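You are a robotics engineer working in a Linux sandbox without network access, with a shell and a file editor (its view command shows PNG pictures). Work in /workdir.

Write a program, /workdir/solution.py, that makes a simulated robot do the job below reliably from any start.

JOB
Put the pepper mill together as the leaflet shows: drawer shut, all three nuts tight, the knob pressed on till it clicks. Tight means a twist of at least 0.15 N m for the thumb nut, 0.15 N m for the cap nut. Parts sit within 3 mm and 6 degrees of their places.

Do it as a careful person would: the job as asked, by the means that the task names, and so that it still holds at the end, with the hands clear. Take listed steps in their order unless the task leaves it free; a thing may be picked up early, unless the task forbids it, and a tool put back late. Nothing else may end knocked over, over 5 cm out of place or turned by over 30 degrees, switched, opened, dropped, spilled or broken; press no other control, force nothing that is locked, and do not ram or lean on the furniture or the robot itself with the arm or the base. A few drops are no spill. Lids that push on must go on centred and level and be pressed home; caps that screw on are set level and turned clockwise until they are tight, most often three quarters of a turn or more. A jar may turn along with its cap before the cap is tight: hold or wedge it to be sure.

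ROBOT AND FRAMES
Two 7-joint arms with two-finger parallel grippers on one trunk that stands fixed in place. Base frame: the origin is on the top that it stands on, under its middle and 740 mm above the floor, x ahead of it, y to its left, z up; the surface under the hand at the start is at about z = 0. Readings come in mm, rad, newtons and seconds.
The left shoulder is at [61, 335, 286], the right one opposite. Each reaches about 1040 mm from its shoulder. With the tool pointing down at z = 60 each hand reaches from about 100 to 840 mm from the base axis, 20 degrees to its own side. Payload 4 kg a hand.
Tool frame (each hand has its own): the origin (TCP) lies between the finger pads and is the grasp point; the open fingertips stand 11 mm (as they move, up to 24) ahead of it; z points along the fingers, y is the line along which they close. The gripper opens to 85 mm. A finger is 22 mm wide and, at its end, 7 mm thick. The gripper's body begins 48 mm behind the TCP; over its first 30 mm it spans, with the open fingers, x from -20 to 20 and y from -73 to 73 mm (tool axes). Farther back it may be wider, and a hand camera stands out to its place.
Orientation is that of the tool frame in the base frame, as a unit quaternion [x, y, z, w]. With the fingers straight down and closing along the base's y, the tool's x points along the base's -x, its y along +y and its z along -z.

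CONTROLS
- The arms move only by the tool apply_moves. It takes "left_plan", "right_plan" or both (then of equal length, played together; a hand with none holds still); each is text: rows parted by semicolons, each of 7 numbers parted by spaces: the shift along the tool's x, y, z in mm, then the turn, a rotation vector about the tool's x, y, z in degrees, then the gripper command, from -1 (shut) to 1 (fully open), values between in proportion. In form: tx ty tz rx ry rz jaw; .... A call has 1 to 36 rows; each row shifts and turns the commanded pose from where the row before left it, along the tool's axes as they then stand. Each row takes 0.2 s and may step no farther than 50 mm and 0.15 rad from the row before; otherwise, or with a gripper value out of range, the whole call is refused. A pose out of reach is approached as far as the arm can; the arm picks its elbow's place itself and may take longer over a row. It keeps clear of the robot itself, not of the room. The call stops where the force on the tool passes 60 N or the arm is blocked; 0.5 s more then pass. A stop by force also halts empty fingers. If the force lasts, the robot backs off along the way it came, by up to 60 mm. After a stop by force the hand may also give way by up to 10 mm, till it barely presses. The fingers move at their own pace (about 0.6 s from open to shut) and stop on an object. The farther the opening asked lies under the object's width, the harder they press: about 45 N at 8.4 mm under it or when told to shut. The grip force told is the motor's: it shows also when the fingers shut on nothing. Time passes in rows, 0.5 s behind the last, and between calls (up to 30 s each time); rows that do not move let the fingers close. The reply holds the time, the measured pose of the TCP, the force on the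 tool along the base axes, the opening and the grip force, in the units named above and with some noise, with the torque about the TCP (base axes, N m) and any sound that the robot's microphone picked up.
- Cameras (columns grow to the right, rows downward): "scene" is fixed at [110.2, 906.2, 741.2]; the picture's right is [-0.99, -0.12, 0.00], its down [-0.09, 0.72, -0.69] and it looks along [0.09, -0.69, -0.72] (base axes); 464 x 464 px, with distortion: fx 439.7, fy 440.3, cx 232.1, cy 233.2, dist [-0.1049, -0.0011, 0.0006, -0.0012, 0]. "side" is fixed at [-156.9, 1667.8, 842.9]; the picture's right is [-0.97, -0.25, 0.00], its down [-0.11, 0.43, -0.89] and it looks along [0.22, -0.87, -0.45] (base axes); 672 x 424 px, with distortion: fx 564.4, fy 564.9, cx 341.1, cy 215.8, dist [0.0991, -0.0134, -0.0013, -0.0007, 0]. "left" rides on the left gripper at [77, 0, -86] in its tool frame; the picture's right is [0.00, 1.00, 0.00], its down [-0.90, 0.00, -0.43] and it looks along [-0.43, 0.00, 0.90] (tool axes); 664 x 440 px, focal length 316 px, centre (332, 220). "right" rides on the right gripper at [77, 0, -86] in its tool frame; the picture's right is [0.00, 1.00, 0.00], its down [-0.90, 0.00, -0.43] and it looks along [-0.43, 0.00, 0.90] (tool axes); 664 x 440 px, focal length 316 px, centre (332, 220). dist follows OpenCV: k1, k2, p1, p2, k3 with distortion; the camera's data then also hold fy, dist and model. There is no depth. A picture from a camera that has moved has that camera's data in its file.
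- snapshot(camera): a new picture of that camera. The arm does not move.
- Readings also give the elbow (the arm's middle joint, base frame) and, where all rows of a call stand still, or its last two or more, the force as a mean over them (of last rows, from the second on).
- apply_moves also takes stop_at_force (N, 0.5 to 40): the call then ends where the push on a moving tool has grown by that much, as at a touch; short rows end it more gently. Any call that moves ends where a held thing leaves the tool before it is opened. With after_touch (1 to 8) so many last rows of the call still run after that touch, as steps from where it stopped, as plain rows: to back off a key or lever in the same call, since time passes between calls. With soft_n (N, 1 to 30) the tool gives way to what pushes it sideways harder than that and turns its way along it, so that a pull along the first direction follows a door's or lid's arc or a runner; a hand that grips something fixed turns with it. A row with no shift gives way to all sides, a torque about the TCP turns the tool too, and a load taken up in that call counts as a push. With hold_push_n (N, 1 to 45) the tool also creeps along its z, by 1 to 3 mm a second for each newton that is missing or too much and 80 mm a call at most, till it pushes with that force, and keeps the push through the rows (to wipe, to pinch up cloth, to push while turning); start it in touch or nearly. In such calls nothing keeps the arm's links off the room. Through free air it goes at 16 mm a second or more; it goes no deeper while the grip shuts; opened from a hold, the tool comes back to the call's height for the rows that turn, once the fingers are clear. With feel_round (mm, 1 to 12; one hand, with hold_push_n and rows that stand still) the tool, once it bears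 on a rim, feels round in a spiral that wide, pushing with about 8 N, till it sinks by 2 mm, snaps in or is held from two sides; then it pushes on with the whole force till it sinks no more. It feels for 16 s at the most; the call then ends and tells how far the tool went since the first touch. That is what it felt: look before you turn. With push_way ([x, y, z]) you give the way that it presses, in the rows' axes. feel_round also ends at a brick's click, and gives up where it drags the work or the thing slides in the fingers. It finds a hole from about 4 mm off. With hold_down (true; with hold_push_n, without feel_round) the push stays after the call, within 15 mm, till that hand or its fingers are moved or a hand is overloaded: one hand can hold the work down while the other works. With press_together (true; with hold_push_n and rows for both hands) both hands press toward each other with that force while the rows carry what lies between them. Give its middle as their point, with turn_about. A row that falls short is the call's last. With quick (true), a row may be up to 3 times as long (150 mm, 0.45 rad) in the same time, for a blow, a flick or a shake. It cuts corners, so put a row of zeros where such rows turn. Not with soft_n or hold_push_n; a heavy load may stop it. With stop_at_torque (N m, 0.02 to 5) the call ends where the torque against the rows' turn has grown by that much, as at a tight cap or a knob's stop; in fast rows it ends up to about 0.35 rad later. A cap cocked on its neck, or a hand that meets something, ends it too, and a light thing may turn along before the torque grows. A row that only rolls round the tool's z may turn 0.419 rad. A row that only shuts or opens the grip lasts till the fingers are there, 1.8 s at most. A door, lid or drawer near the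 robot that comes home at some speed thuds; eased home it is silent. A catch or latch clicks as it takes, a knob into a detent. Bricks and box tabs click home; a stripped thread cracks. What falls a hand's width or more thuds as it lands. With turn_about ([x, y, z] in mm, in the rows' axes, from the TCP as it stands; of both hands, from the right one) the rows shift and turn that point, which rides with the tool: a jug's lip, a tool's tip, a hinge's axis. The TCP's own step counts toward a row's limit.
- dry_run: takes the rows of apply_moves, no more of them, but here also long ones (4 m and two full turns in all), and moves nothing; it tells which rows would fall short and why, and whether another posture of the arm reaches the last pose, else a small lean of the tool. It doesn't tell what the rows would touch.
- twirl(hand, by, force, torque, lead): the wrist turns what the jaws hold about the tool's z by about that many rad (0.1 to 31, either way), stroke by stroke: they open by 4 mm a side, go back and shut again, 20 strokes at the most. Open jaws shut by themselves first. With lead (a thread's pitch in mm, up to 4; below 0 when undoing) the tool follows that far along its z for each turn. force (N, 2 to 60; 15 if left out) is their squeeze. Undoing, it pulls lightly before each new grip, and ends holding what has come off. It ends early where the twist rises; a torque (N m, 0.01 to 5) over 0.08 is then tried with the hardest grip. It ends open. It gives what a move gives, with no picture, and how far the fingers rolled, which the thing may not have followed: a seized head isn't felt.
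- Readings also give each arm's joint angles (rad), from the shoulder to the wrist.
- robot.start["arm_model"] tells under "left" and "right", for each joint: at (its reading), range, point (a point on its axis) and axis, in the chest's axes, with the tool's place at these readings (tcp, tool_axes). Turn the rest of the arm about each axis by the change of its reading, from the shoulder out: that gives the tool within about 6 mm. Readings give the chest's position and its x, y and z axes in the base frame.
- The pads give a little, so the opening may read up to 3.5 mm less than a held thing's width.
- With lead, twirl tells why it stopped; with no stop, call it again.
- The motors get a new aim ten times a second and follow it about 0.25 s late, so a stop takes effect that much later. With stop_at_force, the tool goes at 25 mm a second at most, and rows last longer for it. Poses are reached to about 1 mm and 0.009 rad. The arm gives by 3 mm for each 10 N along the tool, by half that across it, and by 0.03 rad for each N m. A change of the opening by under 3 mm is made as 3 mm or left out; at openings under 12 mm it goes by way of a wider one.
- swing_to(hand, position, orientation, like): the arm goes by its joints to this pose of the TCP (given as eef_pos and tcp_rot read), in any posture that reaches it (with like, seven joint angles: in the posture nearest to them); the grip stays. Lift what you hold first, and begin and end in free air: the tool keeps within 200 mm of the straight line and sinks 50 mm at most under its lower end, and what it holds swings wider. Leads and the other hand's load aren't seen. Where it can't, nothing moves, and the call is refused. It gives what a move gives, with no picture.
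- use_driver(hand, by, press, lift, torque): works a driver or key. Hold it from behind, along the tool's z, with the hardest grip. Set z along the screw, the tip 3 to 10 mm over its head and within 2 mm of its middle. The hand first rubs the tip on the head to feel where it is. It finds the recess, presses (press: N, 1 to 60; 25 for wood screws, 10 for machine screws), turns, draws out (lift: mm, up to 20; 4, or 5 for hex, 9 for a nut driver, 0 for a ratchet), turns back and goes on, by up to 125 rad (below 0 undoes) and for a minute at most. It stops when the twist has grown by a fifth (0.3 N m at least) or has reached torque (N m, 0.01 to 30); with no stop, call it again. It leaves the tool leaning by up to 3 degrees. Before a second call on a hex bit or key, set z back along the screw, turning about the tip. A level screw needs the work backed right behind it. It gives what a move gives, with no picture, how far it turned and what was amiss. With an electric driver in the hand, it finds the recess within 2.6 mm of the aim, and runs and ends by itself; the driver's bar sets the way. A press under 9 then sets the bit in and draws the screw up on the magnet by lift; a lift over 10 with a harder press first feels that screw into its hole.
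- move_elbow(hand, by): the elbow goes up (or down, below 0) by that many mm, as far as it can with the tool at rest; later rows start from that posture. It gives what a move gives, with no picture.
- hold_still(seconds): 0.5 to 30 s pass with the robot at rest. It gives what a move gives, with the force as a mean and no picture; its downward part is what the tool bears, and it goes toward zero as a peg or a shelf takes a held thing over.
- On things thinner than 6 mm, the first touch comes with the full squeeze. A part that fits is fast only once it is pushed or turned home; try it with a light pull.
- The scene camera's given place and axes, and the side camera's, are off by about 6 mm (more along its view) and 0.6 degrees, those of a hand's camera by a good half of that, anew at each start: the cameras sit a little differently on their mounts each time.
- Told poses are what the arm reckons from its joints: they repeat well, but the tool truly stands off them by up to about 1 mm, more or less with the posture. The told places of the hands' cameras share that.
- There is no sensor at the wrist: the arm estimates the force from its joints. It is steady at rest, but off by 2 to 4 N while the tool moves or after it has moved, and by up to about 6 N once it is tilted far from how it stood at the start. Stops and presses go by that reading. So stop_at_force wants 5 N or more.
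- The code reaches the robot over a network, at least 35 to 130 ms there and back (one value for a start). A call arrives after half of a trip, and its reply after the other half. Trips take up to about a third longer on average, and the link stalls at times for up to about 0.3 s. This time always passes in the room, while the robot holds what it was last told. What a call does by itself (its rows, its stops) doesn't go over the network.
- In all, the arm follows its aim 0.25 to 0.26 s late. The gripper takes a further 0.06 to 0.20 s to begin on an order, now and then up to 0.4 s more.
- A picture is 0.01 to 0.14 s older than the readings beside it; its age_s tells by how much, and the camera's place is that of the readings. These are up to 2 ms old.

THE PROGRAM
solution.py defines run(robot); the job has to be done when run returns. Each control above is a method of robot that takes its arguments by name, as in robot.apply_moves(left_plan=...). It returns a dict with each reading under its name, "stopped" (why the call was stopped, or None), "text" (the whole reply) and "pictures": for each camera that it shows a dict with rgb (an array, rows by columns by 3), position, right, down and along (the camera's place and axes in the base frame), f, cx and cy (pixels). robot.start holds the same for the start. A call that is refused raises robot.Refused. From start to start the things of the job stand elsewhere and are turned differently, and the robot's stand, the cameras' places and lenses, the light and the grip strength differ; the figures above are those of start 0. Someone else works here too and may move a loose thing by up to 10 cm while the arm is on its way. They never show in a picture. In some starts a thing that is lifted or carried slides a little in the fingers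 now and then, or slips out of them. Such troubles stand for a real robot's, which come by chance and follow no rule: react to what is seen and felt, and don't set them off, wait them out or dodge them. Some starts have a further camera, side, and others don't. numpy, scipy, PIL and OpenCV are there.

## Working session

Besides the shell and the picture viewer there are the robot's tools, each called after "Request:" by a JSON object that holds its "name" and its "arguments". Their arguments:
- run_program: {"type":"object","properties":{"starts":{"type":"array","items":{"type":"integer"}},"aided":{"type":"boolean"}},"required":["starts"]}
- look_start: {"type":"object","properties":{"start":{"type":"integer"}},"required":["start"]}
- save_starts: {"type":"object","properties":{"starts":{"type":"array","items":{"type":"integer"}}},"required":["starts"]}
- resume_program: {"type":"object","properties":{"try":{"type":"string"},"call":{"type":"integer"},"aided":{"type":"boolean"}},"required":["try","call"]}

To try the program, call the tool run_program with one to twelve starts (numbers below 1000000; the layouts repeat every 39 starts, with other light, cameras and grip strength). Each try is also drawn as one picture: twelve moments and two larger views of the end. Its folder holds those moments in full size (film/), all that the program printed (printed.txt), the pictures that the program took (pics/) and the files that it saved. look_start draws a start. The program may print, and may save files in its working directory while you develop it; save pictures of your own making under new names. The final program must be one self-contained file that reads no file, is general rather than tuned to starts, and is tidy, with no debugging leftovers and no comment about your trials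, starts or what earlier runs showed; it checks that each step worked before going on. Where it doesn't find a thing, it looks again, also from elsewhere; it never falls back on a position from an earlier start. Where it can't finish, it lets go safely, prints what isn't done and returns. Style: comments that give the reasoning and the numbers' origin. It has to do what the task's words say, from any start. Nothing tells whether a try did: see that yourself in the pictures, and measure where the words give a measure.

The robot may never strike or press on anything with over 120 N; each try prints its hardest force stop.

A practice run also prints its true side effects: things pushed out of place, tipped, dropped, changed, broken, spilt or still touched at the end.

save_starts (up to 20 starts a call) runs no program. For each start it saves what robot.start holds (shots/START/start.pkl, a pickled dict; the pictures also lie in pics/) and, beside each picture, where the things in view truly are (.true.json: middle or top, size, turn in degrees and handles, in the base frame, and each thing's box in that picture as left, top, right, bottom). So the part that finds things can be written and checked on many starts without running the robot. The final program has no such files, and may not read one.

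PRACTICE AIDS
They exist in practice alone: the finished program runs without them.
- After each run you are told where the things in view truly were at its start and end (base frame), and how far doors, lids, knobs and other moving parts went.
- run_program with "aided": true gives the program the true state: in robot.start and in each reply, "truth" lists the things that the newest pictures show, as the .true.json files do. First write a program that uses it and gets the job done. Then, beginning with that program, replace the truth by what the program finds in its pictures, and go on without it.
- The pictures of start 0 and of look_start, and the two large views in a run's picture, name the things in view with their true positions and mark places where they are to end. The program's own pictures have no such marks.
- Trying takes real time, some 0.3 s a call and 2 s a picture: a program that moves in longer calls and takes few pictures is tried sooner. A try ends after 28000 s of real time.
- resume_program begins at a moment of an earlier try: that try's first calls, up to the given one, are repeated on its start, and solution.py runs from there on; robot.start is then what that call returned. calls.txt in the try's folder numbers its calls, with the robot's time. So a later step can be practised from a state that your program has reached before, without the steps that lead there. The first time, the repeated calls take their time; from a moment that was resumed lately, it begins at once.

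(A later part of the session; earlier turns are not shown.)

```bash
cd /workdir; cat src/60_find.py src/70_handle.py
```

```text
# ----------------------------------------------------------------------------
# Looking for things, and keeping track of them
# ----------------------------------------------------------------------------

# Places to look from: mm from the shoulder, height, and tilt of the tool.
LOOKOUTS = [(330, 420, 25), (480, 330, 15), (330, 300, 0), (600, 260, 15)]


def first_look(room):
    """Finds the leaflet, and with it the wall. Till then each arm keeps to the bearing on which it already lies."""
    bearings, views = [], []
    for hand in room.hands:
        out = (hand.tool[:3, 3] - hand.arm.shoulder)[:2]
        bearings.append(heading(out))
        hand.line(pose(hand.outward(heading(out), min(norm(out), 330), 440)[:3, 3], hand.aim[:3, :3]))
    for inward in (0, 25):
        for hand, bearing in zip(room.hands, bearings):
            hand.travel(hand.posture(hand.outward(bearing - inward * np.sign(hand.arm.shoulder[1]), 330, 450, 40)))
            views.append(hand.look())
            room.tables.setdefault(hand.name, table_tone(views[-1]))
        room.leaflet = find_leaflet(room, views)
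        if room.leaflet is not None:
            for view in views:
                spot(room, view)
            return
    raise Trouble("the leaflet is not to be seen")


def sightlines(room, camera, points):
    """How well a camera sees each point of the table, from 0 to 1."""
    eye, local = camera[:3, 3], carry(inv(camera), points)
    pixels, far = project(local), norm(local)
    # Rows from 270 on hold the fingers. At 700 mm a nut is down to 10 pixels.
    seen = (local[:, 2] > 50) & ((pixels > 25) & (pixels < (FRAME[0] - 25, 270))).all(1) & (eye[2] > 0.55 * far)
    way = points[seen, None] + (eye - points[seen])[:, None] * np.linspace(0.03, 0.7, 10)[:, None]
    gaps = [room.from_furniture(way)] + [from_part(way, p) for p in room.resting() if p.shape.high[0] > 30]
    seen[seen] = np.min(gaps, 0).min(1) > 8
    return seen * np.clip((700 - far) / 300, 0, 1)


def search(room):
    """Looks from one place after another, always where most is still unseen, till every part is found."""
    missing = [p for p in room.parts.values() if not p.found]
    if not missing:
        return
    # The work is laid out before the leaflet; what was moved or dropped lies near where it was.
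    layout = block(np.arange(-640, 180, 30), np.arange(-690, 691, 30), [12])
    grid = carry(room.leaflet, layout)
    anywhere = 1 / (1 + norm((layout[:, :2] + (200, 0)) / (330, 560)) ** 8)
    likely = {p: anywhere if p.pose is None else 1 / (1 + (norm(grid[:, :2] - p.pose[:2, 3]) / 120) ** 4)
              for p in missing}
    lookouts = []
    for hand in room.hands:
        tools = [hand.outward(bearing, *place) for bearing in range(-140, 141, 20) for place in LOOKOUTS]
        lookouts += [(hand, T, q) for T, q, gap in zip(tools, *hand.rate(tools, gripper_balls(85))) if gap > 15]
    unseen = np.ones(len(grid))
    for looks in range(min(36, len(lookouts))):
        wanted = unseen * sum(likely[p] / likely[p].sum() for p in missing)
        sights = [sightlines(room, T @ MOUNT, grid) for _, T, _ in lookouts]
        k = np.argmax([s @ wanted / (5 + hand.effort(q)) for s, (hand, _, q) in zip(sights, lookouts)])
        hand, T, _ = lookouts.pop(k)
        for part in missing:  # what isn't soon found standing may have been knocked over
            part.unsure |= looks >= (16 if part.pose is None else 3)
        with suppress(Trouble):
            hand.go(T)
            hand.fingers(85)
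            spot(room, hand.look())
            unseen *= 1 - 0.85 * sights[k]
        missing = [p for p in missing if not p.found]
        if not missing:
            return
    raise Stuck("not found: " + ", ".join(p.name for p in missing))


def look_aslant(room, part, bearings):
    """A close picture of a part from whichever of these bearings a hand gets to soonest."""
    point, options = carry(part.pose, part.shape.bulk), []
    for bearing, slope, facing in itertools.product(bearings, (42, 55), (-1, 1)):
        way = carry(turn(Z, bearing) @ turn(Y, -slope), X)
        eye = point + way * (170 + part.shape.radius)
        line = np.linspace(point + 10 * way, eye, 12)
        if min(room.from_furniture(line).min(), *(from_part(line, p).min() for p in room.resting([part]))) > 8:
            # The middle of what the fingers leave free of the picture lies 13 degrees from their line.
            tool = tool_down((0, 0, 0), bearing + 90 + 90 * facing, 13 + facing * (90 - slope))
            options.append(pose(eye - (tool @ MOUNT)[:3, 3]) @ tool)
    costs = []
    for hand in room.hands:
        Q, gaps = hand.rate(options, gripper_balls(85))
        costs.append(np.where(gaps > 8, hand.effort(Q) + np.maximum(40 - gaps, 0) / 4 + room.whim(len(Q)), np.inf))
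    if not np.isfinite(costs).any():
        raise Trouble(f"no place from which to look at the {part.name}")
    h, k = np.unravel_index(np.argmin(costs), np.shape(costs))
    room.hands[h].go(options[k])
    room.hands[h].fingers(85)
    return room.hands[h].look()


def settle_case(room):
    """The posts tell the case's sides from its ends, and the dark opening for the drawer its front from its back."""
    case = room.case
    view = look_aslant(room, case, yaw_of(case.pose) + np.add.outer([45, 135, 225, 315], [-10, 10]).ravel())
    others = screens(room, view, case)
    T, share = fit(case.shape, case.pose, [view], (8, 8, 0, 0, 0, 4), (16, 10, 6, 3, 2), others)
    if share < 0.45:
        case.found = False
        raise Trouble("the case is not where it was")
    posts = [fit(case.shape, T @ turn(Z, angle), [view], (1, 1, 1, 0, 0, 0), (4, 2), others,
                 lambda points: points[:, 2] > 72)[1] for angle in (0, 90)]
    T = T @ turn(Z, 90 * np.argmax(posts))
    if carry(inv(T), view.camera[:3, 3])[1] > 0:
        T = T @ turn(Z, 180)
    middle, rim = (np.median(sample(view.smooth, view.pixels(carry(T, block(xs, [-55], range(30, 41, 2))))[None]) + 6)
                   for xs in (range(-30, 31, 5), (-50, -48, 48, 50)))
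    room.set_pose(case, T if middle < 0.78 * rim else T @ turn(Z, 180))  # the opening has about half the light


def settle(room, part):
    """Tells how a fallen part lies, by trying every way on pictures from two sides."""
    views = [look_aslant(room, part, np.arange(0, 360, 30))]
    with suppress(Trouble):
        first = heading((views[0].camera - part.pose)[:3, 3])
        views.append(look_aslant(room, part, first + np.arange(70, 291, 20)))
    place, others, tried = carry(part.pose, part.shape.bulk)[:2], screens(room, views[0], part), []
    for rest in part.rests:
        lying, turns = on_table(part, turn(rest.axis, rest.tipped) @ pose(-part.shape.bulk)), rest.tipped % 180 > 0
        for yaw in range(0, 360 if turns else part.symmetry or 1, 15 if part.shape.radius > 40 else 30):
            T, share = fit(part.shape, standing(*place, yaw) @ lying, views,
                           (6, 6, 0.1, 0, 0, 12 * bool(turns or part.symmetry)), (12, 7, 4, 2), others)
            tried.append((share, T))
    share, part.pose = best(tried)
    if share < 0.45:
        part.found = False
        raise Trouble(f"how the {part.name} lies is not to be made out")


def locate(room):
    """Makes sure that it is known where and how every part stands."""
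    search(room)
    for part in room.parts.values():
        if part.unsure and part is not room.case:
            settle(room, part)
        elif part.unsure and not room.fitted():
            settle_case(room)
        part.unsure = False


def screens(room, view, part):
    """The shapes that may stand between a camera and a part."""
    near = [(p.shape, p.pose) for p in room.resting([part]) if norm(p.pose[:2, 3] - part.pose[:2, 3]) < 170]
    return near + [(h.load.shape, view.tool @ h.held) for h in room.hands if h.name == view.hand and h.load]


def sight_loose(room, view, part):
    """Takes a part's place on the table anew from a close picture, and that of any neighbour that was moved."""
    spot(room, view)
    # Half behind the fingers, or as steel in the hand's shadow, it can be told by its edges alone.
    turns = part.symmetry or 20 < lean(part.pose) < 175
    T, share = fit(part.shape, part.pose, [view], (6, 6, 0, 0, 0, 6 * bool(turns)), (9, 5, 3, 2),
                   screens(room, view, part))
    if share < 0.42:
        part.found = False
        raise Trouble(f"the {part.name} is not where it was")
    room.set_pose(part, T)


def sight_case(room, view, pivot=None):
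    """Takes the case's place anew, as it slides at a light push, and that of the shaft's top, which has play.

    pivot: a place on the case about which it may have been turned clockwise.
    """
    case, shaft, before, tried = room.case, room.parts["shaft"], room.case.pose, []
    for angle in [0] if pivot is None else range(0, -270, -8):
        room.set_pose(case, before @ pivot @ turn(Z, angle) @ inv(pivot) if angle else before)
        tried.append(fit(case.shape, case.pose, [view], (5, 5, 0, 0, 0, 3), (14, 8, 5, 3, 2),
                         screens(room, view, case))[::-1])
        if tried[-1][0] > 0.75:
            break
    share, T = best(tried)
    case.found, case.seen_from = share > 0.55, 0.0
    room.set_pose(case, T if case.found else before)
    if not case.found:
        spot(room, view)
        raise Trouble("the case is not where it was")
    if shaft.seat is not None and room.parts["cap nut"].seat is None:
        T, share = fit(shaft.shape, shaft.pose, [view], (0.3, 0.3, 0, 0, 0, 0), (3, 2), screens(room, view, shaft),
                       only=lambda points: points[:, 2] > SQUARE_TOP - SHAFT_FOOT + 2)
        if share > 0.6:
            room.set_seat(shaft, inv(case.pose) @ T)


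def sight_load(hand, view):
    """Measures how a part sits in the fingers; whether that is as it was taken, within a little."""
    part, tool = hand.load, view.tool
    # The pads centre it and keep it square to them: it can only slide and turn in their plane.
    T, share = fit(part.shape, tool @ hand.held, [view], (2, 0.5, 0.2, 0.3, 0.3, 0.5), (5, 3, 2), axes=tool[:3, :3])
    pivot = shift(z=tip_ahead(hand.opening) - 6)
    starts = [tool @ shift(x, 0, z) @ pivot @ turn(Y, angle) @ inv(pivot) @ hand.held
              for x, z in ((0, 0), (0, 4), (-4, 2), (4, 2)) for angle in (0, -12, 12)]
    most, loose = best(fit(part.shape, start, [view], (4, 0.5, 4, 0.3, 10, 0.5), (6, 3, 2), axes=tool[:3, :3])[::-1]
                       for start in starts[:1 if share > 0.75 else None])
    gripped = carry(inv(hand.held), pivot[:3, 3])
    slid = most > share + 0.15 and (norm(carry(loose, gripped) - carry(T, gripped)) > 3 or lean(inv(T) @ loose) > 4.5)
    hand.held = inv(tool) @ (loose if slid or most > share + 0.27 else T)
    return most > 0.5 and not slid


def sight_fitted(room, view, part, freedom, seats=None):
    """A fitted part's pose in the case's frame as the picture shows it, sought from these seats; or None."""
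    # What lies under the fingertips' height on it is sunk among the other parts, and their edges would mislead.
    share, T = best(fit(part.shape, room.case.pose @ seat, [view], freedom, (6, 4, 3, 2), screens(room, view, part),
                        lambda points: points[:, 2] > part.tips - 2, (room.case.pose @ seat)[:3, :3])[::-1]
                    for seat in seats or [part.seat])
    return inv(room.case.pose) @ T if share > 0.5 else None


def sight_crank(room, view):
    """The crank's heading on the case. Till the cap nut is tight its end hangs by up to 11 degrees."""
    crank = room.parts["crank"]
    for turns in ([0], range(10, 360, 10)):
        seats = [crank.seat @ turn(Z, angle) @ turn(Y, droop) for angle in turns for droop in (1, 8)]
        seen = sight_fitted(room, view, crank, (0.5, 0.5, 0.5, 0, 4, 6), seats)
        if seen is not None:
            return yaw_of(seen)
    raise Trouble("the crank does not show")


def calibrate(room):
    """Finds how each camera sits on its hand: seen from all sides, the case must stay in one place."""
    case = room.case
    for hand in sorted(room.hands, key=lambda h: h.parked):
        x, y = case.pose[:2, 3]
        bearing, views = heading((x, y) - hand.arm.shoulder[:2]), []
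        tools = [tool_down((x, y, z), bearing + roll) for roll, z in ((-135, 170), (-45, 220), (45, 170), (135, 220))]
        Q, gaps = hand.rate(tools, gripper_balls(85))
        if hand.calibrated or gaps.min() < 10:
            continue
        for tool in tools if hand.effort(Q[0]) < hand.effort(Q[-1]) else tools[::-1]:
            hand.go(tool)
            hand.fingers(85)
            views.append(hand.look())
        T, shares = fit_mount(case.shape, case.pose, views, (16, 10, 6, 4, 3, 2, 2))
        if len(shares) < 4 or min(shares) < 0.6:
            room.mounts[hand.name], case.found = MOUNT.copy(), False
            raise Trouble("the case did not show in one place from all sides")
        room.set_pose(case, T)
        hand.calibrated, case.seen_from = True, 0.0


# ----------------------------------------------------------------------------
# Taking parts up and putting them down
# ----------------------------------------------------------------------------

FAR, NEAR = 100.0, 40.0  # mm back along the fingers from which a part is looked at before it is gripped
SPARE = 16.0             # the fingers come down this much wider than the part

Grasp = namedtuple("Grasp", "tool width")  # the tool's pose in the part's frame


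def fitting_grasps(part):
    """The grips from straight above with which a part can be put into the mill."""
    point, width, across = part.holds[0]
    yaws = np.arange(0, 360, 15) if across is None else heading(across) + np.array([-90, 90])
    if part.name == "drawer":  # with the camera over it, the drawer would hide the case
        yaws = yaws[:1]
    return [Grasp(tool_down((*point[:2], part.tips), yaw) @ shift(z=-tip_ahead(width)), width) for yaw in yaws]


def any_grasps(part):
    """All grips with level pads on a part as it stands or lies, each with the tool's tilt."""
    for point, width, across in part.holds:
        line = np.cross(Z, part.pose[:3, 2]) if across is None else part.pose[:3, :3] @ across
        if abs(line[2]) > 0.3:
            continue
        yaws = np.arange(0, 360, 20) if norm(line) < 0.3 else heading(line) + np.array([-90, 90])
        for yaw, tilt in itertools.product(yaws, (0, 15, -15, 30, -30, -40, 45, 60, 70)):
            for aside, deep in ((0, 5), (0, 2.5), (7 * np.sign(tilt), 5), (7 * np.sign(tilt), 1.5)):
                tool = tool_down(carry(part.pose, point), yaw, tilt) @ shift(aside, 0, deep - tip_ahead(width))
                yield Grasp(inv(part.pose) @ tool, width), tilt


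def reach_in(hand, part, tools, width, but=()):
    """What each pose of the fingers round a part costs, in seconds; endless where they can't get in."""
    balls = gripper_balls(min(width + SPARE, 85))
    rated = [hand.rate(np.array(tools) @ shift(z=-back), balls, [part, *but]) for back in (0, 20, NEAR)]
    Q, gaps = rated[-1][0], np.min([gaps for _, gaps in rated], 0)
    # A tight fit between neighbours, and a wrist wound far round, are worth some seconds to avoid.
    return np.where(gaps > 0.5, hand.effort(Q) + np.abs(Q[:, 6]) + 0.5 * np.maximum(15 - gaps, 0), np.inf)


def rate_grasps(hand, part, grasps):
    tools, widths = (np.array(c) for c in zip(*grasps))
    costs = hand.room.whim(len(grasps))
    for width in set(widths):
        same = widths == width
        body = gripper_balls(width)
        body = body[body[:, 3] > 10]  # all but the fingers' ends must keep off the part itself, too
        gaps = [(from_part(carry(part.pose @ tool, body[:, :3]), part) - body[:, 3]).min() for tool in tools[same]]
        costs[same] += np.where(np.array(gaps) > -8, reach_in(hand, part, part.pose @ tools[same], width), np.inf)
    return costs


def take(room, hand, part, grasp):
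    """Looks at a part twice on the way in, grips it and lifts it."""
    def at(back):
        return part.pose @ grasp.tool @ shift(z=-back)

    hand.back_out()
    hand.fingers(grasp.width + SPARE)
    backs = (FAR, NEAR) if hand.rate(at(FAR), hand.carried())[1][0] > 5 else (NEAR,)
    hand.go(at(backs[0]))
    for back in backs:
        planned = at(0)
        sight_loose(room, hand.look(at(back)), part)
        if norm((inv(planned) @ at(0))[:3, 3]) > 15 or lean(inv(planned) @ at(0)) > 10 \
                or abs(yaw_of(inv(planned) @ at(0))) > 20 or np.isinf(rate_grasps(hand, part, [grasp])[0]):
            raise Trouble(f"the {part.name} or a neighbour of it has been moved")
    hand.line(at(NEAR - 5))
    hand.way_out = at(NEAR)[:3, 3]
    if not hand.line(at(0), 4, stop_at_force=10):
        raise Trouble(f"the fingers met something on their way to the {part.name}")
    hand.fingers(0)
    if not -4.5 < hand.opening - grasp.width < 2:
        hand.fingers(grasp.width + SPARE)
        part.found = False
        raise Trouble(f"the fingers did not close on the {part.name} as they should")
    hand.load, hand.gripped = part, hand.opening
    # The pads have centred the part between them; along the other two axes it is where it stood.
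    off = (inv(hand.tool) @ at(0))[:3, 3]
    hand.held = shift(off[0], 0, off[2]) @ inv(grasp.tool)
    hand.back_out()


def let_go(hand, spare=SPARE):
    part, hand.load = hand.load, None
    part.pose = hand.tool @ hand.held
    hand.fingers(hand.gripped + spare)


def put_down(room, hand, T):
    """Sets the load on the table in that pose, by touch."""
    part = hand.load
    hand.go(T @ inv(hand.held) @ shift(z=-NEAR))
    sight_load(hand, hand.look())
    hand.line(shift(z=10) @ T @ inv(hand.held), 10)
    hand.line(shift(z=-2) @ T @ inv(hand.held), 1.5, stop_at_force=6)
    let_go(hand)
    room.set_pose(part, T)
    hand.back_out()
    part.unsure = lean(hand.tool @ turn(X, 180)) > 25 or lean(T) > 20  # so it may have tipped or rolled
    sight_loose(room, hand.look(), part)
    locate(room)


def from_table_edge(room, points):
    """How far within the stretch of table that is proven by what stands or stood on it."""
    room.proven = np.r_[room.proven, [p.pose[:2, 3] for p in room.resting()]]
    feet = [(0, 0)] + [hand.arm.shoulder[:2] for hand in room.hands]
    ends = carry(room.leaflet, [(0, LEAFLET_HALF, 0), (0, -LEAFLET_HALF, 0)])[:, :2]
    hull = cv2.convexHull(np.r_[room.proven, feet, ends].astype(np.float32))
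    return np.array([cv2.pointPolygonTest(hull, (float(x), float(y)), True) for x, y, _ in points])


# In the case's frame: its foot, and the lane before it in which the drawer and the fingers on its knob come in.
FOOT = np.array([-62, -62, -99]), np.array([62, 62, 999])
LANE = np.array([-49, -196, -99]), np.array([49, -62, 999])


def elbow_room(room, part, points):
    """Free mm round points where a part might be set down, the mill's own place kept free too."""
    gaps = [from_part(points, p) - 15 * (p is room.case) for p in room.resting([part])]
    if room.berth is not None:
        local = carry(inv(room.berth), points)
        gaps += [from_box(local, *FOOT) - 30] + [from_box(local, *LANE)] * (part.name != "drawer")
    return np.min(gaps + [room.from_furniture(points) - 10], 0)


def free_places(room, part, attitude, near, takers):
    """Poses on the table, leaning as the attitude does, from which the part can be taken again; and their costs.

    takers: the pairs of a hand and a grip that it is meant for; without a grip, easy reach is enough.
    """
    attitude = on_table(part, pose(axes=attitude[:3, :3]) @ pose(-part.shape.middle))
    grid = block(np.arange(50, 700, 25), np.arange(-600, 601, 25), [5])
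    least = (part.shape.high - part.shape.middle)[:2].min()
    grid = grid[(elbow_room(room, part, grid) > least + 18) & (from_table_edge(room, grid) > least - 15)]
    poses = np.reshape([standing(x, y, yaw) @ attitude for x, y, _ in grid for yaw in range(0, 360, 30)], (-1, 4, 4))
    corners = block(*np.linspace(part.shape.low, part.shape.high, 3).T)
    gaps = elbow_room(room, part, corners @ poses[:, :3, :3].transpose(0, 2, 1) + poses[:, None, :3, 3]).min(1)
    costs = norm(poses[:, :2, 3] - near[:2]) / 50 + 0.15 * np.maximum(50 - gaps, 0) + room.whim(len(poses))
    easy = {hand: np.abs(norm(poses[:, :2, 3] - hand.arm.shoulder[:2]) - 490) < 190 for hand, _ in takers}
    order = [k for k in np.argsort(costs) if gaps[k] > 18 and any(near_enough[k] for near_enough in easy.values())]
    poses, costs = poses[order[:1200]], costs[order[:1200]]
    if len(poses) and takers[0][1] is not None:
        costs += np.min([reach_in(hand, part, poses @ grasp.tool, grasp.width) for hand, grasp in takers], 0) / 2
    return poses[np.isfinite(costs)], costs[np.isfinite(costs)]


def place_for(hand, part, grasp, poses, costs):
    """The best of these poses to which the hand can bring the part in that grip, if any."""
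    costs = costs + reach_in(hand, part, poses @ grasp.tool, grasp.width)
    return poses[costs.argmin()] if np.isfinite(costs).any() else None


def ranked_grasps(room, part):
    """Hand, grip and tilt for each way to take a part that is open, the best first."""
    grasps, tilts = zip(*any_grasps(part))
    costs = np.array([rate_grasps(hand, part, grasps) for hand in room.hands]) + np.abs(tilts) / 6
    order = zip(*np.unravel_index(np.argsort(costs, None, kind="stable"), costs.shape))
    return [(room.hands[h], grasps[k], tilts[k]) for h, k in order if np.isfinite(costs[h, k])]


def restage(room, part, takers=(), neighbours=True):
    """Moves a part to a free place where the takers can get at it; one that lies is turned up on the way."""
    rest = min(part.rests, key=lambda r: abs(r.tipped - lean(part.pose)))
    if rest is not UPRIGHT or not takers:
        takers = [(hand, None) for hand in dict(takers) or room.hands]
    for hand, grasp, tilt in ranked_grasps(room, part):
        for after in {tilt + rest.back, tilt - rest.back}:
            attitude = tool_down((0, 0, 0), 0, after) @ inv(grasp.tool)
            if -45 < after < 78 and abs(lean(attitude) - rest.tipped + rest.back) < 6:
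                T = place_for(hand, part, grasp, *free_places(room, part, attitude, part.pose[:3, 3], takers))
                if T is not None:
                    take(room, hand, part, grasp)
                    return put_down(room, hand, T)
    loose = [p for p in room.resting([part, room.case, *room.fitted()]) if norm((p.pose - part.pose)[:3, 3]) < 180]
    if not (neighbours and loose):
        raise Trouble(f"no way to move the {part.name}")
    restage(room, loose[np.argmin([norm((p.pose - part.pose)[:3, 3]) for p in loose] + 20 * room.whim(len(loose)))],
            neighbours=False)


def unload(room, hand):
    """Sets down what a hand still holds after a miss, to take it afresh."""
    part = hand.load
    hand.back_out()
    now = hand.aim @ hand.held
    rest = min(part.rests, key=lambda r: lean(now @ turn(r.axis, -r.tipped)))
    places = free_places(room, part, turn(rest.axis, rest.tipped), now[:3, 3], [(hand, None)])
    T = place_for(hand, part, Grasp(inv(hand.held), hand.gripped), *places)
    put_down(room, hand, part.pose if T is None else T)


def fetch(room, part, goals):
    """Takes a part in a grip that can fit it. goals(held) gives the part's poses at the mill, one of which must do."""
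    mill = [room.case, *room.fitted()]
    for _ in range(6):
        grasps = fitting_grasps(part)
        there = np.array([[reach_in(hand, part, [T @ g.tool for T in goals(inv(g.tool))], g.width, mill).min()
                           for g in grasps[:2]] * (len(grasps) // len(grasps[:2])) for hand in room.hands])
        if np.isinf(there).all():
            raise Trouble(f"no hand reaches the place of the {part.name}")
        costs = there / 4 + [rate_grasps(hand, part, grasps) for hand in room.hands]
        if lean(part.pose) < 20 and np.isfinite(costs.min()):
            h, k = np.unravel_index(costs.argmin(), costs.shape)
            take(room, room.hands[h], part, grasps[k])
            return room.hands[h]
        restage(room, part, [(room.hands[h], grasps[k]) for h, k in np.argwhere(np.isfinite(there))
                             if part.symmetry or k % 6 == 0])
    raise Trouble(f"the {part.name} can't be got into a grip that fits it")
```

```bash
cd /workdir; cat dev/logwrap.py dev/t6.py dev/u.py dev/sum.sh dev/nut.py dev/s3.py dev/show.py dev/sec.sh
```

```text
import pickle, time, os, traceback
class LogRobot:
    def __init__(s, robot):
        s.r=robot; s.start=dict(robot.start); s.Refused=robot.Refused; s.n=0; s.f=open('log.txt','w',buffering=1); s.pics=[]; s.room=None
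        if 'arm_model' not in s.start: s.start['arm_model']=pickle.load(open('/workdir/shots/0/start.pkl','rb'))['arm_model']
        s.st=s.start; s.truth=s.start.get('truth'); s.t0=time.time(); os.makedirs('v',exist_ok=True)
    def note(s,*a): s.f.write('   # '+' '.join(str(np.round(x,2).tolist()) if isinstance(x,(np.ndarray,float,np.floating)) else str(x) for x in a)+'\n')
    def __getattr__(s,name):
        def f(**k):
            try: r=getattr(s.r,name)(**k)
            except s.Refused as e: s.note('REFUSED',name,e); raise
            s.n+=1
            if r.get('truth'): s.truth=r['truth']
            if name=='snapshot':
                h=k['camera'];P=dict(r['pictures'][h]);P.update(hand=h,truth=r.get('truth'),opening=s.st.get(h+'_width'),n=s.n,state={a:b for a,b in s.st.items() if a not in('pictures','text','truth','arm_model')})
                if s.room:
                    P['mounts']={a:b.copy() for a,b in s.room.mounts.items()};P['leaflet']=s.room.leaflet
                    P['parts']={p.name:(p.pose,p.found,p.seat) for p in s.room.parts.values()};P['stack']=[f.name for f in traceback.extract_stack()[:-2] if f.name in globals()][2:];P['target']=target();P['loads']={x.name:(x.load.name,x.held) for x in s.room.hands if x.load}
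                pickle.dump(P,open('v/%04d.pkl'%s.n,'wb'));s.f.write('%d snap %s\n'%(s.n,h));return r
            s.st=r;h=k.get('hand') or ('left' if 'left_plan' in k else 'right')
            ex=[l for l in r['text'].split('\n') if not l.startswith(('time_s','left_','right_','chest','left joints','right joints','hardest','stops so'))]
            o={a:(round(b,2) if isinstance(b,float) else b) for a,b in k.items() if a not in('hand','left_plan','right_plan','position','orientation','like')}
            R=Rotation.from_quat(r[h+'_tcp_rot']).as_matrix();q=r[h+'_joint angles']
            s.f.write('%d %.0fs %s %s %s%s yaw%.1f tilt%.1f F%s Tz%.2f w%.1f q3=%.2f q7=%.2f %s\n'%(s.n,r['time_s'],name[:5],h[0],o or '',r[h+'_eef_pos'],np.degrees(np.arctan2(R[1,0],R[0,0])),np.degrees(np.arccos(min(1,-R[2,2]))),r[h+'_ft_force'],r[h+'_wrist_torque'][2],r[h+'_width'],q[2],q[6],' | '.join(ex) and '!! '+' | '.join(ex)))
            return r
        return f
LOG=[None]
def note(*a):
    if LOG[0]: LOG[0].note(*a)
def six(T): return np.r_[T[:3,3],np.degrees(Rotation.from_matrix(T[:3,:3]).as_euler('xyz'))]
def true_pose(t,part): return standing(*t['centre'][:2],t['yaw'],t['foot_top_z'][0])@shift(*-part.shape.middle[:2])
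NM={'case':'mill case','drawer':'mill drawer','shaft':'burr shaft','bridge':'bridge bar','spacer':'spacer sleeve','knob':'wooden knob'}
def truth_of(part,near=None):
    c=[t for t in LOG[0].truth or [] if t['name']==NM.get(part.name,part.name.rstrip(' 12'))]
    near=part.pose if near is None else near
    return min(c,key=lambda t:0 if near is None else norm(np.array(t['centre'])-carry(near,part.shape.middle))) if c else None
def off_truth(part,T):
    t=truth_of(part,T)
    return (np.round(carry(T,part.shape.middle)-t['centre'],1),t['tilt']) if t else (np.zeros(3),None)
def target():
    import sys;f=sys._getframe()
    while f:
        for k in('part','nut'):
            if isinstance(f.f_locals.get(k),Part): return f.f_locals[k].name
        f=f.f_back
_Room,_run,_print,_attempt=Room,run,print,attempt
def Room(r): r.room=_Room(r);return r.room
NP=[0]
def print(*a):
    note('PRINT',*a);NP[0]+=1
    if NP[0]<4 or 'Not done' in str(a[0]): _print(*a)
def attempt(room,step,*a,**k): note('=====',step.__name__,*[getattr(x,'name',x) for x in a]);return _attempt(room,step,*a,**k)
def main(L): _run(L)
def run(robot):
    LOG[0]=L=LogRobot(robot)
    try: main(L)
    except Exception: L.note(traceback.format_exc());print(traceback.format_exc()[-300:])
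    L.note('real',time.time()-L.t0,'cpu',time.process_time())
# logging only: the truth is written beside what the program saw, and never used
SH=[]
_fit=fit
def fit(*a,**k):
    r=_fit(*a,**k);SH.append(round(r[1],2));return r
_sl,_sc,_sd,_sf,_fm,_sp,_se,_sec=sight_loose,sight_case,sight_load,sight_fitted,fit_mount,spot,settle,settle_case
def tyaw(p):
    t=truth_of(p);return round(wrap(yaw_of(p.pose)-t['yaw'],p.symmetry)) if t and p.symmetry else 0
def spot(room,view):
    was={p:(p.found,p.pose) for p in room.parts.values()};r=_sp(room,view);new=[]
    for p in r:
        if not was[p][0] or norm((was[p][1]-p.pose)[:3,3])>8:
            d,tilt=off_truth(p,p.pose);new.append(p.name+('*' if was[p][0] else ''))
            if norm(d)>20 or tilt is None and LOG[0].truth or abs(tyaw(p))>15 and p.name!='case': note('BAD spot',p.name,d,tilt,tyaw(p))
    if new: note('spot',*new)
    return r
def settle(room,p):
    SH.clear()
    try: _se(room,p)
    finally: note('SETTLE',p.name,max(SH+[0]),'lean',round(lean(p.pose)),*off_truth(p,p.pose))
def settle_case(room):
    SH.clear()
    try: _sec(room)
    finally: note('front' if abs(tyaw(room.case))<10 else 'BAD front',SH,tyaw(room.case))
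def fit_mount(sh,T,views,r):
    T,s=_fm(sh,T,views,r);note('calib',six(inv(MOUNT)@views[0].mounts[views[0].hand]),six(T),np.array(s));return T,s
def sight_loose(room,view,part):
    try: _sl(room,view,part)
    finally: note('loose',part.name,SH[-1:],*off_truth(part,part.pose))
def sight_case(room,view,*a):
    SH.clear();T=room.case.pose
    try: _sc(room,view,*a)
    finally: s=room.parts['shaft'].seat;note('case',SH[:3],'moved',six(inv(T)@room.case.pose)[[0,1,5]],off_truth(room.case,room.case.pose)[0],'' if s is None else s[:2,3])
def sight_load(hand,view):
    SH.clear();H=hand.held;ok=_sd(hand,view);d,tilt=off_truth(hand.load,view.tool@H)
    note('load',hand.load.name,ok,SH[0],max(SH[1:]),six(hand.held)[:3]-six(H)[:3],six(inv(H)@hand.held)[3:],'before',d,tilt,'after',off_truth(hand.load,view.tool@hand.held)[0])
    return ok
def sight_fitted(room,view,part,*a):
    SH.clear();r=_sf(room,view,part,*a);d,tilt=off_truth(part,part.pose)
    note('fitted',part.name,max(SH),None if r is None else six(inv(part.seat)@r),'true off',-d,tilt)
    return r
class Cap(BaseException): pass
_call=Hand.call
CAP=1900
def call(self,control,**k):
    if self.room.readings['time_s']-self.room.robot.start['time_s']>CAP: raise Cap()
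    return _call(self,control,**k)
Hand.call=call
def main(L):
    try: _run(L)
    except Cap: _print('time cap');note('PRINT time cap')
import pickle,numpy as np,cv2,sys
sys.path.insert(0,'/workdir/dev')
from mont import mont
from lay import truth
np.set_printoptions(suppress=True,precision=2,linewidth=170)
def start(s): return pickle.load(open(f'/workdir/shots/{s}/start.pkl','rb'))
def proj(P,X):
    v=np.asarray(X,float)-P['position'];z=v@P['along'];x=v@P['right']/z;y=v@P['down']/z
    if 'dist' in P:
        k=P['dist'];r=x*x+y*y;g=1+k[0]*r+k[1]*r*r;x,y=x*g,y*g
    return np.stack([P['cx']+P['f']*x,P['cy']+P.get('fy',P['f'])*y],-1)
def ray(P,u,v):
    x,y=(u-P['cx'])/P['f'],(v-P['cy'])/P['f']
    if 'dist' in P:
        x0,y0=x,y
        for i in range(5):
            r=x*x+y*y;g=1+P['dist'][0]*r+P['dist'][1]*r*r;x,y=x0/g,y0/g
    d=P['along']+x*P['right']+y*P['down'];return d/np.linalg.norm(d)
def tri(obs):
    A=np.zeros((3,3));b=np.zeros(3)
    for P,u,v in obs:
        d=ray(P,u,v);M=np.eye(3)-np.outer(d,d);A+=M;b+=M@P['position']
    return np.linalg.solve(A,b)
def load(pat='[0-9]*'):
    import glob,types
    m=types.ModuleType('S');src=''.join(open(f).read() for f in sorted(glob.glob('/workdir/src/'+pat+'.py')))
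    open('/tmp/S_all.py','w').write(src);exec(compile(src,'/tmp/S_all.py','exec'),m.__dict__);return m
def overlay(S,v,items,z=3,pad=20,size=None,draw=True):
    pts=[v.pixels(S.carry(T,S.Outline(sh,T,v).points)) for sh,T in items];A=np.concatenate(pts+[np.clip(v.pixels(S.carry(items[0][1],items[0][0].middle))[None],10,[650,430])])
    lo=np.maximum(A.min(0)-pad,0).astype(int);hi=np.minimum(A.max(0)+pad,[664,440]).astype(int)
    if size: z=size/(hi-lo).max()
    im=cv2.resize(v.rgb[lo[1]:hi[1],lo[0]:hi[0]],None,fx=z,fy=z,interpolation=cv2.INTER_CUBIC)
    im=(255*(im/255.)**.7).astype(np.uint8)
    if draw:
      for p in A[:-1]: cv2.circle(im,tuple((((p-lo+.5)*z-.5)*16).astype(int)),12,(0,255,0),-1,cv2.LINE_AA,4)
    return im
def views(S,run,nums=None,mounts=None):
    import glob
    out=[]
    for f in sorted(glob.glob(f'/workdir/runs/{run}/v/*.pkl')):
        if nums is not None and int(f[-8:-4]) not in nums: continue
        P=pickle.load(open(f,'rb'));h=P['hand'];v=S.View(P['rgb'],h,S.pose(P['state'][h+'_eef_pos'],S.Rotation.from_quat(P['state'][h+'_tcp_rot']).as_matrix()),P['opening'],mounts or P['mounts']);v.P=P;v.n=P['n'];out.append(v)
    return out
def six(T):
    from scipy.spatial.transform import Rotation
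    return np.r_[T[:3,3],np.degrees(Rotation.from_matrix(T[:3,:3]).as_euler('xyz'))]
NM={'case':'mill case','drawer':'mill drawer','shaft':'burr shaft','bridge':'bridge bar','spacer':'spacer sleeve','knob':'wooden knob'}
def tname(p): return NM.get(p.name,p.name.rstrip(' 12'))
def tpose(S,t,p): return S.standing(*t['centre'][:2],t['yaw'],t['foot_top_z'][0])@S.shift(*-p.shape.middle[:2])
def sub(f,a,b):
    f='/workdir/'+f;s=open(f).read();assert a in s,(f,a);open(f,'w').write(s.replace(a,b))
def redef(f,name,text):
    import re
    f='/workdir/'+f;s=open(f).read();m=re.search(r'^def '+name+r'\(.*?(?=^\S|\Z)',s[0:],re.S|re.M);i=m.start()
    j=re.search(r'\n\n\n\S|\Z',s[i:]).start()+i;open(f,'w').write(s[:i]+text.strip('\n')+(s[j:] or '\n'))
def v9(S,s,keep=None):
    import glob
    run=s if isinstance(s,str) else f'009_start{s}';m=pickle.load(open('/workdir/dev/mounts.pkl','rb')).get(run);out=[]
    for f in sorted(glob.glob(f'/workdir/runs/{run}/v/*.pkl')):
        P=pickle.load(open(f,'rb'))
        if keep and not keep(P): continue
        h=P['hand'];v=S.View(P['rgb'],h,S.pose(P['state'][h+'_eef_pos'],S.Rotation.from_quat(P['state'][h+'_tcp_rot']).as_matrix()),P['opening'],m or P['mounts']);v.P=P;v.n=P['n'];v.s=s;yield v
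def shotviews(S,k):
    st=start(k);out=[];m={h:S.MOUNT.copy() for h in S.HANDS}
    for h in S.HANDS:
        v=S.View(st['pictures'][h]['rgb'],h,S.pose(st[h+'_eef_pos'],S.Rotation.from_quat(st[h+'_tcp_rot']).as_matrix()),st[h+'_width'],m);v.P=dict(truth=truth(k),state=st,loads={},stack=[],hand=h);v.n=0;v.s=k;out.append(v)
    return out
def true_leaflet(S,k):
    t=[t for t in truth(k%39) if t['name']=='leaflet'][0];return S.standing(*t['centre'][:2],t['yaw']+90)@S.shift(-96.5)
#!/bin/bash
# sum.sh run : troubles of each start
for d in /workdir/runs/$(printf %03d $1)_start${2:-*}; do echo "== ${d##*start} $(grep -E '^[0-9]+ [0-9]+s' $d/log.txt | tail -1 | cut -d' ' -f1,2) $(grep ===== $d/log.txt | tail -1 | cut -c12-)"; awk '/^[0-9]/{n=$1} /PRINT|BAD|REFUSED|SETTLE|Error|DROP/{sub(/^ *# (PRINT )?/,""); print "  " n, $0} /heard/&&!/snap/{sub(/.*heard/,"heard"); print "  " n, substr($0,1,14)}' $d/log.txt | cut -c1-${W:-130} | head -${N:-8}; done
import pickle,glob,numpy as np,re,sys
for run in sys.argv[1:]:
    r,s=run.split('/');d=f'/workdir/runs/{int(r):03d}_start{s}'
    L={int(l.split()[0]):(l.split()[3],float(re.search(r'rolled: ([-0-9.]+)',l)[1]),re.search(r'strokes: (\d+)',l)[1],re.sub(r'.*(about|torque asked|shut on)','',l.strip())[:5]*('stopped' in l)) for l in open(d+'/log.txt') if ' twirl ' in l}
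    last={};out=[];tg=None
    for f in sorted(glob.glob(d+'/v/*.pkl')):
        P=pickle.load(open(f,'rb'))
        if P['stack'][-1]!='screw_down': continue
        tw=[L.pop(k) for k in list(L) if k<P['n']];n=P['target'];g=P['parts'][n][0][:3,3]
        t=min((t for t in P['truth'] if t['name']==n.rstrip(' 12')),key=lambda t:np.linalg.norm(g-t['centre']));c=[t for t in P['truth'] if t['name']==('crank' if n[0]=='c' else 'mill case')][0]
        if n!=tg: out.append('\n   '+n[0]+n[-1]+':');tg=n
        if tw and n in last: out.append('%s%.1f/%s>%d%s%s'%(tw[-1][0],tw[-1][1],tw[-1][2],(last[n][0]-(t['yaw']-c['yaw'])+5)%360-5,'(c%d)'%((last[n][1]-c['yaw']+180)%360-180)*(abs(last[n][1]-c['yaw'])>1),tw[-1][3] and '!'+tw[-1][3].strip()))
        last[n]=(t['yaw']-c['yaw'],c['yaw'])
    print(s,*out)
import sys,time,glob; sys.path.insert(0,'/workdir/dev')
from u import *
S=load();case=S.mill_parts()['case'];ims=[];rows=[]
def allv():
    for s in (0,1,4,8,12,19,27,31): yield from v9(S,s,lambda P:P['parts']['drawer'][2] is None and not P['loads'])
    for k in range(39): yield from shotviews(S,k)
for v in allv():
    t=[t for t in v.P['truth'] or [] if t['name']=='mill case']
    if not t: continue
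    T0=tpose(S,t[0],case);eye=v.camera[:3,3]
    for a in (0,180):
        T=T0@S.turn(S.Z,a);e=S.carry(S.inv(T),eye)-(0,-55,25)
        if -e[1]<.3*S.norm(e) or S.norm(e)>520: continue
        if not v.shows(v.pixels(S.carry(T,S.block((-55,0,55),[-55],(10,45))))).all(): continue
        T1,sh=S.fit(case.shape,T0,[v],(5,5,0,0,0,3));T=T1@S.turn(S.Z,a)
        g=S.block(np.arange(-56,56.1,.5),[-55],np.arange(52,9,-.5)).reshape(225,-1,3).transpose(1,0,2)
        im=S.sample(v.smooth,v.pixels(S.carry(T,g)));L=np.log(im.mean(2)+6)
        es=S.fit(case.shape,T,[v],(0,0,0,0,0,0),(2,),only=lambda p:(p[:,2]>9)&(p[:,2]<45)&(abs(p[:,0])<44)&(p[:,1]>-55.5)&(p[:,1]<0))[1]
        c=np.zeros((104,228,3),np.uint8);c[18:,:225]=255*(im/255)**.7;cv2.putText(c,'%s %s:%d el%d az%d e%.2f'%('FB'[a>0],v.s,v.n,np.degrees(np.arctan2(e[2],-e[1])),np.degrees(np.arctan2(e[0],-e[1])),es),(0,12),0,.42,(255,255,0),1);ims.append((a,c))
ims.sort(key=lambda x:x[0]);print(len(ims));mont([c for a,c in ims][::max(1,len(ims)//48)],'/workdir/pics/s3.png',6,label=False)
import sys; sys.path.insert(0,'/workdir/dev')
from u import *
S=load()
ims=[]
for a in sys.argv[1:]:
    run,ns=a.split(':'); r,s=run.split('/')
    for v in views(S,f'{int(r):03d}_start{s}',[int(n) for n in ns.split(',')]):
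        im=v.rgb.copy();cv2.putText(im,f'{s}:{v.n}',(5,20),0,.6,(255,0,0),2);ims.append(im)
mont(ims,'/workdir/pics/show.png',2 if len(ims)<5 else 3)
#!/bin/bash
# sec.sh run/start from to
r=$(printf "%03d" ${1%/*}); awk -v a="$2" -v b="$3" '$0~a{p=1} p&&$0~b{exit} p' /workdir/runs/${r}_start${1#*/}/log.txt | sed "s/{'stop_at_force': \([0-9]*\)}/F\1 /; s/stopped in row \([0-9]*\) ([a-z ]*): the force on the tool changed.*/STOP \1/; s/, / /g; s/ q3=[-0-9.]* q7=[-0-9.]*//" | cut -c1-${W:-190}
```

```bash
cd /workdir; python3 dev/nut.py 10/2 10/3 10/5 10/7 10/9 10/10 10/11 10/13 10/15 10/16; grep -h ' twirl ' runs/010_start{11,3}/log.txt | cut -c1-420 | head -20
```

```text
2 
   t1: r18.0/6>307 r15.2/6>153 
   t2: l17.1/6>263 l17.1/6>261 l9.5/6>280 l5.0/3>3 l5.0/3>2 l5.0/3>2 l5.0/3>3 l5.0/3>3 
   t1: l5.0/3>0 
   t2: l5.0/3>1 l5.0/3>2 l5.0/3>1 l4.5/4>1!0.26 
   t1: r10.5/4>165 r5.0/2>4 r5.0/2>3 r5.0/2>3 r5.0/2>3 r5.0/2>3
3 
   t1: l17.5/6>279 l15.7/6>183 
   t2: l17.6/6>288 l17.6/6>287 l8.4/4>231 l5.0/2>4 l5.0/2>2 l5.0/2>2 l5.0/2>2 l5.0/2>2 
   t1: l5.0/2>-1 
   t2: l5.0/2>2 l5.0/2>1 l5.0/2>1 l5.0/2>2 l5.0/2>0 l5.0/2>1 l5.0/2>1 l5.0/2>1 
   t1: l5.0/2>0 
   t2: l5.0/2>0 l5.0/2>1 l5.0/2>1 l5.0/2>1 l5.0/2>0 l5.0/2>1 l5.0/2>0 l5.0/2>1 
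   t1: l5.0/2>0 
   t2: l5.0/2>0 l5.0/2>1 l5.0/2>0 l5.0/2>0 l5.0/2>0 l5.0/2>1 l5.0/2>0
5 
   t1: r18.0/6>310 r15.2/6>154 
   t2: r17.8/6>299 r17.8/6>299 r8.1/3>209 r5.0/2>2 r5.0/2>2 r5.0/2>2 r5.0/2>2 r5.0/2>2 
   t1: r5.0/2>0 
   t2: r5.0/2>2 r5.0/2>1 r5.0/2>2 r5.0/2>2 r5.0/2>2 r5.0/2>1 r5.0/2>2 r5.0/2>2 
   t1: r5.0/2>351 
   t2: r5.0/2>2 r5.0/2>1 r5.0/2>1 r5.0/2>1 r5.0/2>2 r5.0/2>1 r5.0/2>1 r5.0/2>1 
   t1: r5.0/2>-5 
   t2: r5.0/2>2 r5.0/2>2 r3.4/3>1!0.25 
   t1: r10.5/4>92
7 
   t1: r18.0/6>311 r15.2/6>154 
   t2: r18.0/6>311 r18.0/6>308 r7.7/4>185 r5.0/2>3 r5.0/2>2 r5.0/2>2 r5.0/2>2 r5.0/2>2 
   t1: r5.0/2>1 
   t2: r5.0/2>1 r5.0/2>2 r5.0/2>1 r5.0/2>1 r5.0/2>2 r5.0/2>1 r5.0/2>1 r5.0/2>1 
   t1: r5.0/2>-2 
   t2: r5.0/2>1 r5.0/2>0 r5.0/2>1 r5.0/2>1 r5.0/2>0 r5.0/2>1 r5.0/2>0 r5.0/2>1 
   t1: r5.0/2>353 
   t2: r5.0/2>1 r5.0/2>0 r5.0/2>1 r5.0/2>0
9 
   t1: r18.0/6>312 r15.2/6>152 
   t2: r17.6/6>289 r17.6/6>289 r7.8/6>232!0.28 
   t1: r10.5/4>228(c1) r5.0/2>3 r5.0/3>5 r5.0/2>3 r5.0/2>3 r5.0/2>5 r5.0/2>4 r5.0/2>4 r5.0/2>2 l5.0/3>0 l5.0/3>0 l5.0/3>0 l5.0/3>0 l5.0/3>1 l5.0/3>0 l5.0/3>0 l5.0/3>0 l5.0/3>0 l5.0/3>-1 l5.0/3>1 l5.0/3>0 l5.0/3>-1 l5.0/3>0 l5.0/3>0 l5.0/3>0 l5.0/3>0
10 
   t1: l17.5/6>279 l15.7/6>182 
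   t2: l17.6/6>290 l17.6/6>290 l8.2/7>231!0.25 
   t1: l10.5/4>194 l5.0/3>3 l5.0/3>3 l5.0/3>2 l5.0/3>4 l5.0/3>3 l5.0/3>2 l5.0/3>3 l5.0/3>2 l5.0/3>3 l5.0/4>2 l5.0/3>2 l5.0/3>2 l5.0/3>2 l5.0/3>1 l5.0/3>1 l5.0/3>3 l5.0/4>1 l4.9/4>2!0.24 
   ct:
11 
   t1: r17.8/6>301 r15.4/6>161 
   t2: l17.1/6>257 l17.1/6>260 l5.2/5>295!for 
   t1: r8.5/7>242!for 
   ct: r18.0/6>298(c2) r18.0/6>304 r3.3/3>223(c-2)!0.31
13 
   t1: r17.5/6>276 r15.7/6>182 
   t2: l17.6/6>291 l17.6/6>289 l3.8/3>223!0.32 
   t1: r8.4/6>261!for 
   ct: r17.5/6>268(c4) r17.5/6>275 r4.2/3>266!0.29
15 
   t1: r17.8/6>300 r15.4/6>161 
   t2: l17.3/6>270 l17.3/6>270 l9.1/4>270 l5.0/3>3 l5.0/3>4 l4.7/4>3!0.28 
   t1: r5.8/4>174!0.26 
   ct: r18.0/6>301(c4) r18.0/6>300 r3.3/3>213!0.24
16 
   t1: r18.0/6>307 r15.2/6>152 
   t2: r17.8/6>302 r17.8/6>296 r3.3/4>209!for 
   t1: r4.2/3>252!0.31 
   ct: l17.1/6>253(c5) l17.1/6>257 l5.5/4>287!for
295 531s twirl r {'force': 30, 'torque': 0.33, 'lead': 1.0, 'by': 31.0}[418.5, -187.5, 141.4] yaw156.9 tilt0.5 F[1.9, 0.1, 1.9] Tz0.00 w32.4 q3=1.36 q7=-3.06 !! fingers rolled: 17.802 | strokes: 6
304 614s twirl r {'force': 30, 'torque': 0.33, 'lead': 1.0, 'by': 15.4}[419.0, -187.6, 138.6] yaw-65.7 tilt0.6 F[1.0, -0.8, 1.2] Tz0.04 w32.4 q3=0.58 q7=-1.19 !! fingers rolled: 15.394 | strokes: 6
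342 732s twirl l {'force': 30, 'torque': 0.33, 'lead': 1.0, 'by': 31.0}[328.2, -203.4, 142.6] yaw111.8 tilt0.6 F[0.4, 0.2, 0.5] Tz0.11 w32.4 q3=-0.86 q7=2.80 !! fingers rolled: 17.104 | strokes: 6
350 814s twirl l {'force': 30, 'torque': 0.33, 'lead': 1.0, 'by': 26.6}[327.4, -203.5, 139.5] yaw111.5 tilt0.7 F[0.8, -0.6, 0.8] Tz0.10 w32.4 q3=-0.87 q7=2.79 !! fingers rolled: 17.104 | strokes: 6
358 873s twirl l {'force': 30, 'torque': 0.33, 'lead': 1.0, 'by': 9.49}[326.6, -203.3, 138.4] yaw-97.2 tilt0.4 F[0.5, 0.9, -0.1] Tz0.11 w33.6 q3=-0.37 q7=0.40 !! fingers rolled: 5.201 | strokes: 5 | stopped: the twist at the wrist rose to the torque asked for
372 953s twirl r {'force': 30, 'torque': 0.33, 'lead': 1.0, 'by': 10.5}[417.9, -188.8, 140.2] yaw-43.1 tilt0.6 F[1.5, -0.6, 0.7] Tz-0.07 w32.8 q3=0.67 q7=-0.72 !! fingers rolled: 8.465 | strokes: 7 | stopped: the twist at the wrist rose to the torque asked for
481 1190s twirl r {'force': 30, 'torque': 0.33, 'lead': 1.0, 'by': 31.0}[372.2, -195.2, 168.4] yaw148.0 tilt0.8 F[2.8, -0.2, 0.0] Tz-0.09 w32.4 q3=1.71 q7=-3.06 !! fingers rolled: 17.977 | strokes: 6
491 1279s twirl r {'force': 30, 'torque': 0.33, 'lead': 1.0, 'by': 25.72}[371.3, -195.7, 163.9] yaw148.4 tilt0.5 F[0.8, -0.2, -0.2] Tz-0.11 w32.8 q3=1.68 q7=-3.06 !! fingers rolled: 17.977 | strokes: 6
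501 1320s twirl r {'force': 30, 'torque': 0.33, 'lead': 1.0, 'by': 7.75}[370.8, -195.2, 163.4] yaw-120.7 tilt0.5 F[1.0, 1.5, 0.2] Tz0.19 w33.6 q3=0.69 q7=-2.22 !! fingers rolled: 3.316 | strokes: 3 | stopped: it turns too hard, or the strokes slip, at about 0.31 N m
274 498s twirl l {'force': 30, 'torque': 0.33, 'lead': 1.0, 'by': 31.0}[338.4, -56.6, 141.4] yaw100.7 tilt0.5 F[-0.4, 0.8, 0.3] Tz-0.09 w32.8 q3=-1.12 q7=2.88 !! fingers rolled: 17.453 | strokes: 6
283 580s twirl l {'force': 30, 'torque': 0.33, 'lead': 1.0, 'by': 15.75}[338.8, -56.7, 139.2] yaw-162.2 tilt0.9 F[-0.1, 0.5, -0.6] Tz0.03 w32.8 q3=-0.73 q7=1.42 !! fingers rolled: 15.743 | strokes: 6
321 705s twirl l {'force': 30, 'torque': 0.33, 'lead': 1.0, 'by': 31.0}[249.8, -81.9, 142.2] yaw79.9 tilt0.7 F[-0.1, 0.5, -0.8] Tz-0.17 w32.8 q3=-1.22 q7=2.98 !! fingers rolled: 17.628 | strokes: 6
331 790s twirl l {'force': 30, 'torque': 0.33, 'lead': 1.0, 'by': 26.07}[249.6, -81.4, 139.2] yaw79.4 tilt0.3 F[0.2, 0.4, -1.1] Tz-0.06 w33.9 q3=-1.22 q7=2.98 !! fingers rolled: 17.628 | strokes: 6
341 848s twirl l {'force': 30, 'torque': 0.33, 'lead': 1.0, 'by': 8.44}[248.6, -82.3, 139.3] yaw-114.2 tilt0.3 F[-1.6, 0.7, -1.0] Tz-0.17 w33.6 q3=-0.53 q7=0.53 !! fingers rolled: 8.447 | strokes: 4
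349 873s twirl l {'force': 30, 'torque': 0.33, 'lead': 1.0, 'by': 5.0}[249.1, -82.3, 138.5] yaw83.0 tilt0.3 F[-0.1, -0.2, -0.4] Tz-0.14 w33.3 q3=-1.21 q7=2.92 !! fingers rolled: 4.992 | strokes: 2
358 905s twirl l {'force': 30, 'torque': 0.33, 'lead': 1.0, 'by': 5.0}[248.8, -81.4, 138.4] yaw83.1 tilt0.3 F[0.3, 1.5, -1.1] Tz0.04 w33.3 q3=-1.22 q7=2.91 !! fingers rolled: 4.992 | strokes: 2
367 937s twirl l {'force': 30, 'torque': 0.33, 'lead': 1.0, 'by': 5.0}[248.9, -81.8, 138.1] yaw83.4 tilt0.2 F[0.0, -0.4, -0.9] Tz-0.12 w32.8 q3=-1.21 q7=2.92 !! fingers rolled: 4.992 | strokes: 2
376 969s twirl l {'force': 30, 'torque': 0.33, 'lead': 1.0, 'by': 5.0}[248.3, -82.0, 138.8] yaw83.1 tilt0.2 F[0.4, 0.2, -0.6] Tz-0.08 w32.8 q3=-1.21 q7=2.92 !! fingers rolled: 4.992 | strokes: 2
385 1002s twirl l {'force': 30, 'torque': 0.33, 'lead': 1.0, 'by': 5.0}[248.2, -80.6, 138.7] yaw83.4 tilt0.1 F[0.4, 0.5, 0.0] Tz-0.05 w32.8 q3=-1.22 q7=2.91 !! fingers rolled: 4.992 | strokes: 2
394 1034s twirl l {'force': 30, 'torque': 0.33, 'lead': 1.0, 'by': 5.0}[248.4, -80.6, 138.4] yaw82.9 tilt0.1 F[0.0, 1.8, -0.8] Tz-0.18 w32.8 q3=-1.22 q7=2.92 !! fingers rolled: 4.992 | strokes: 2
```

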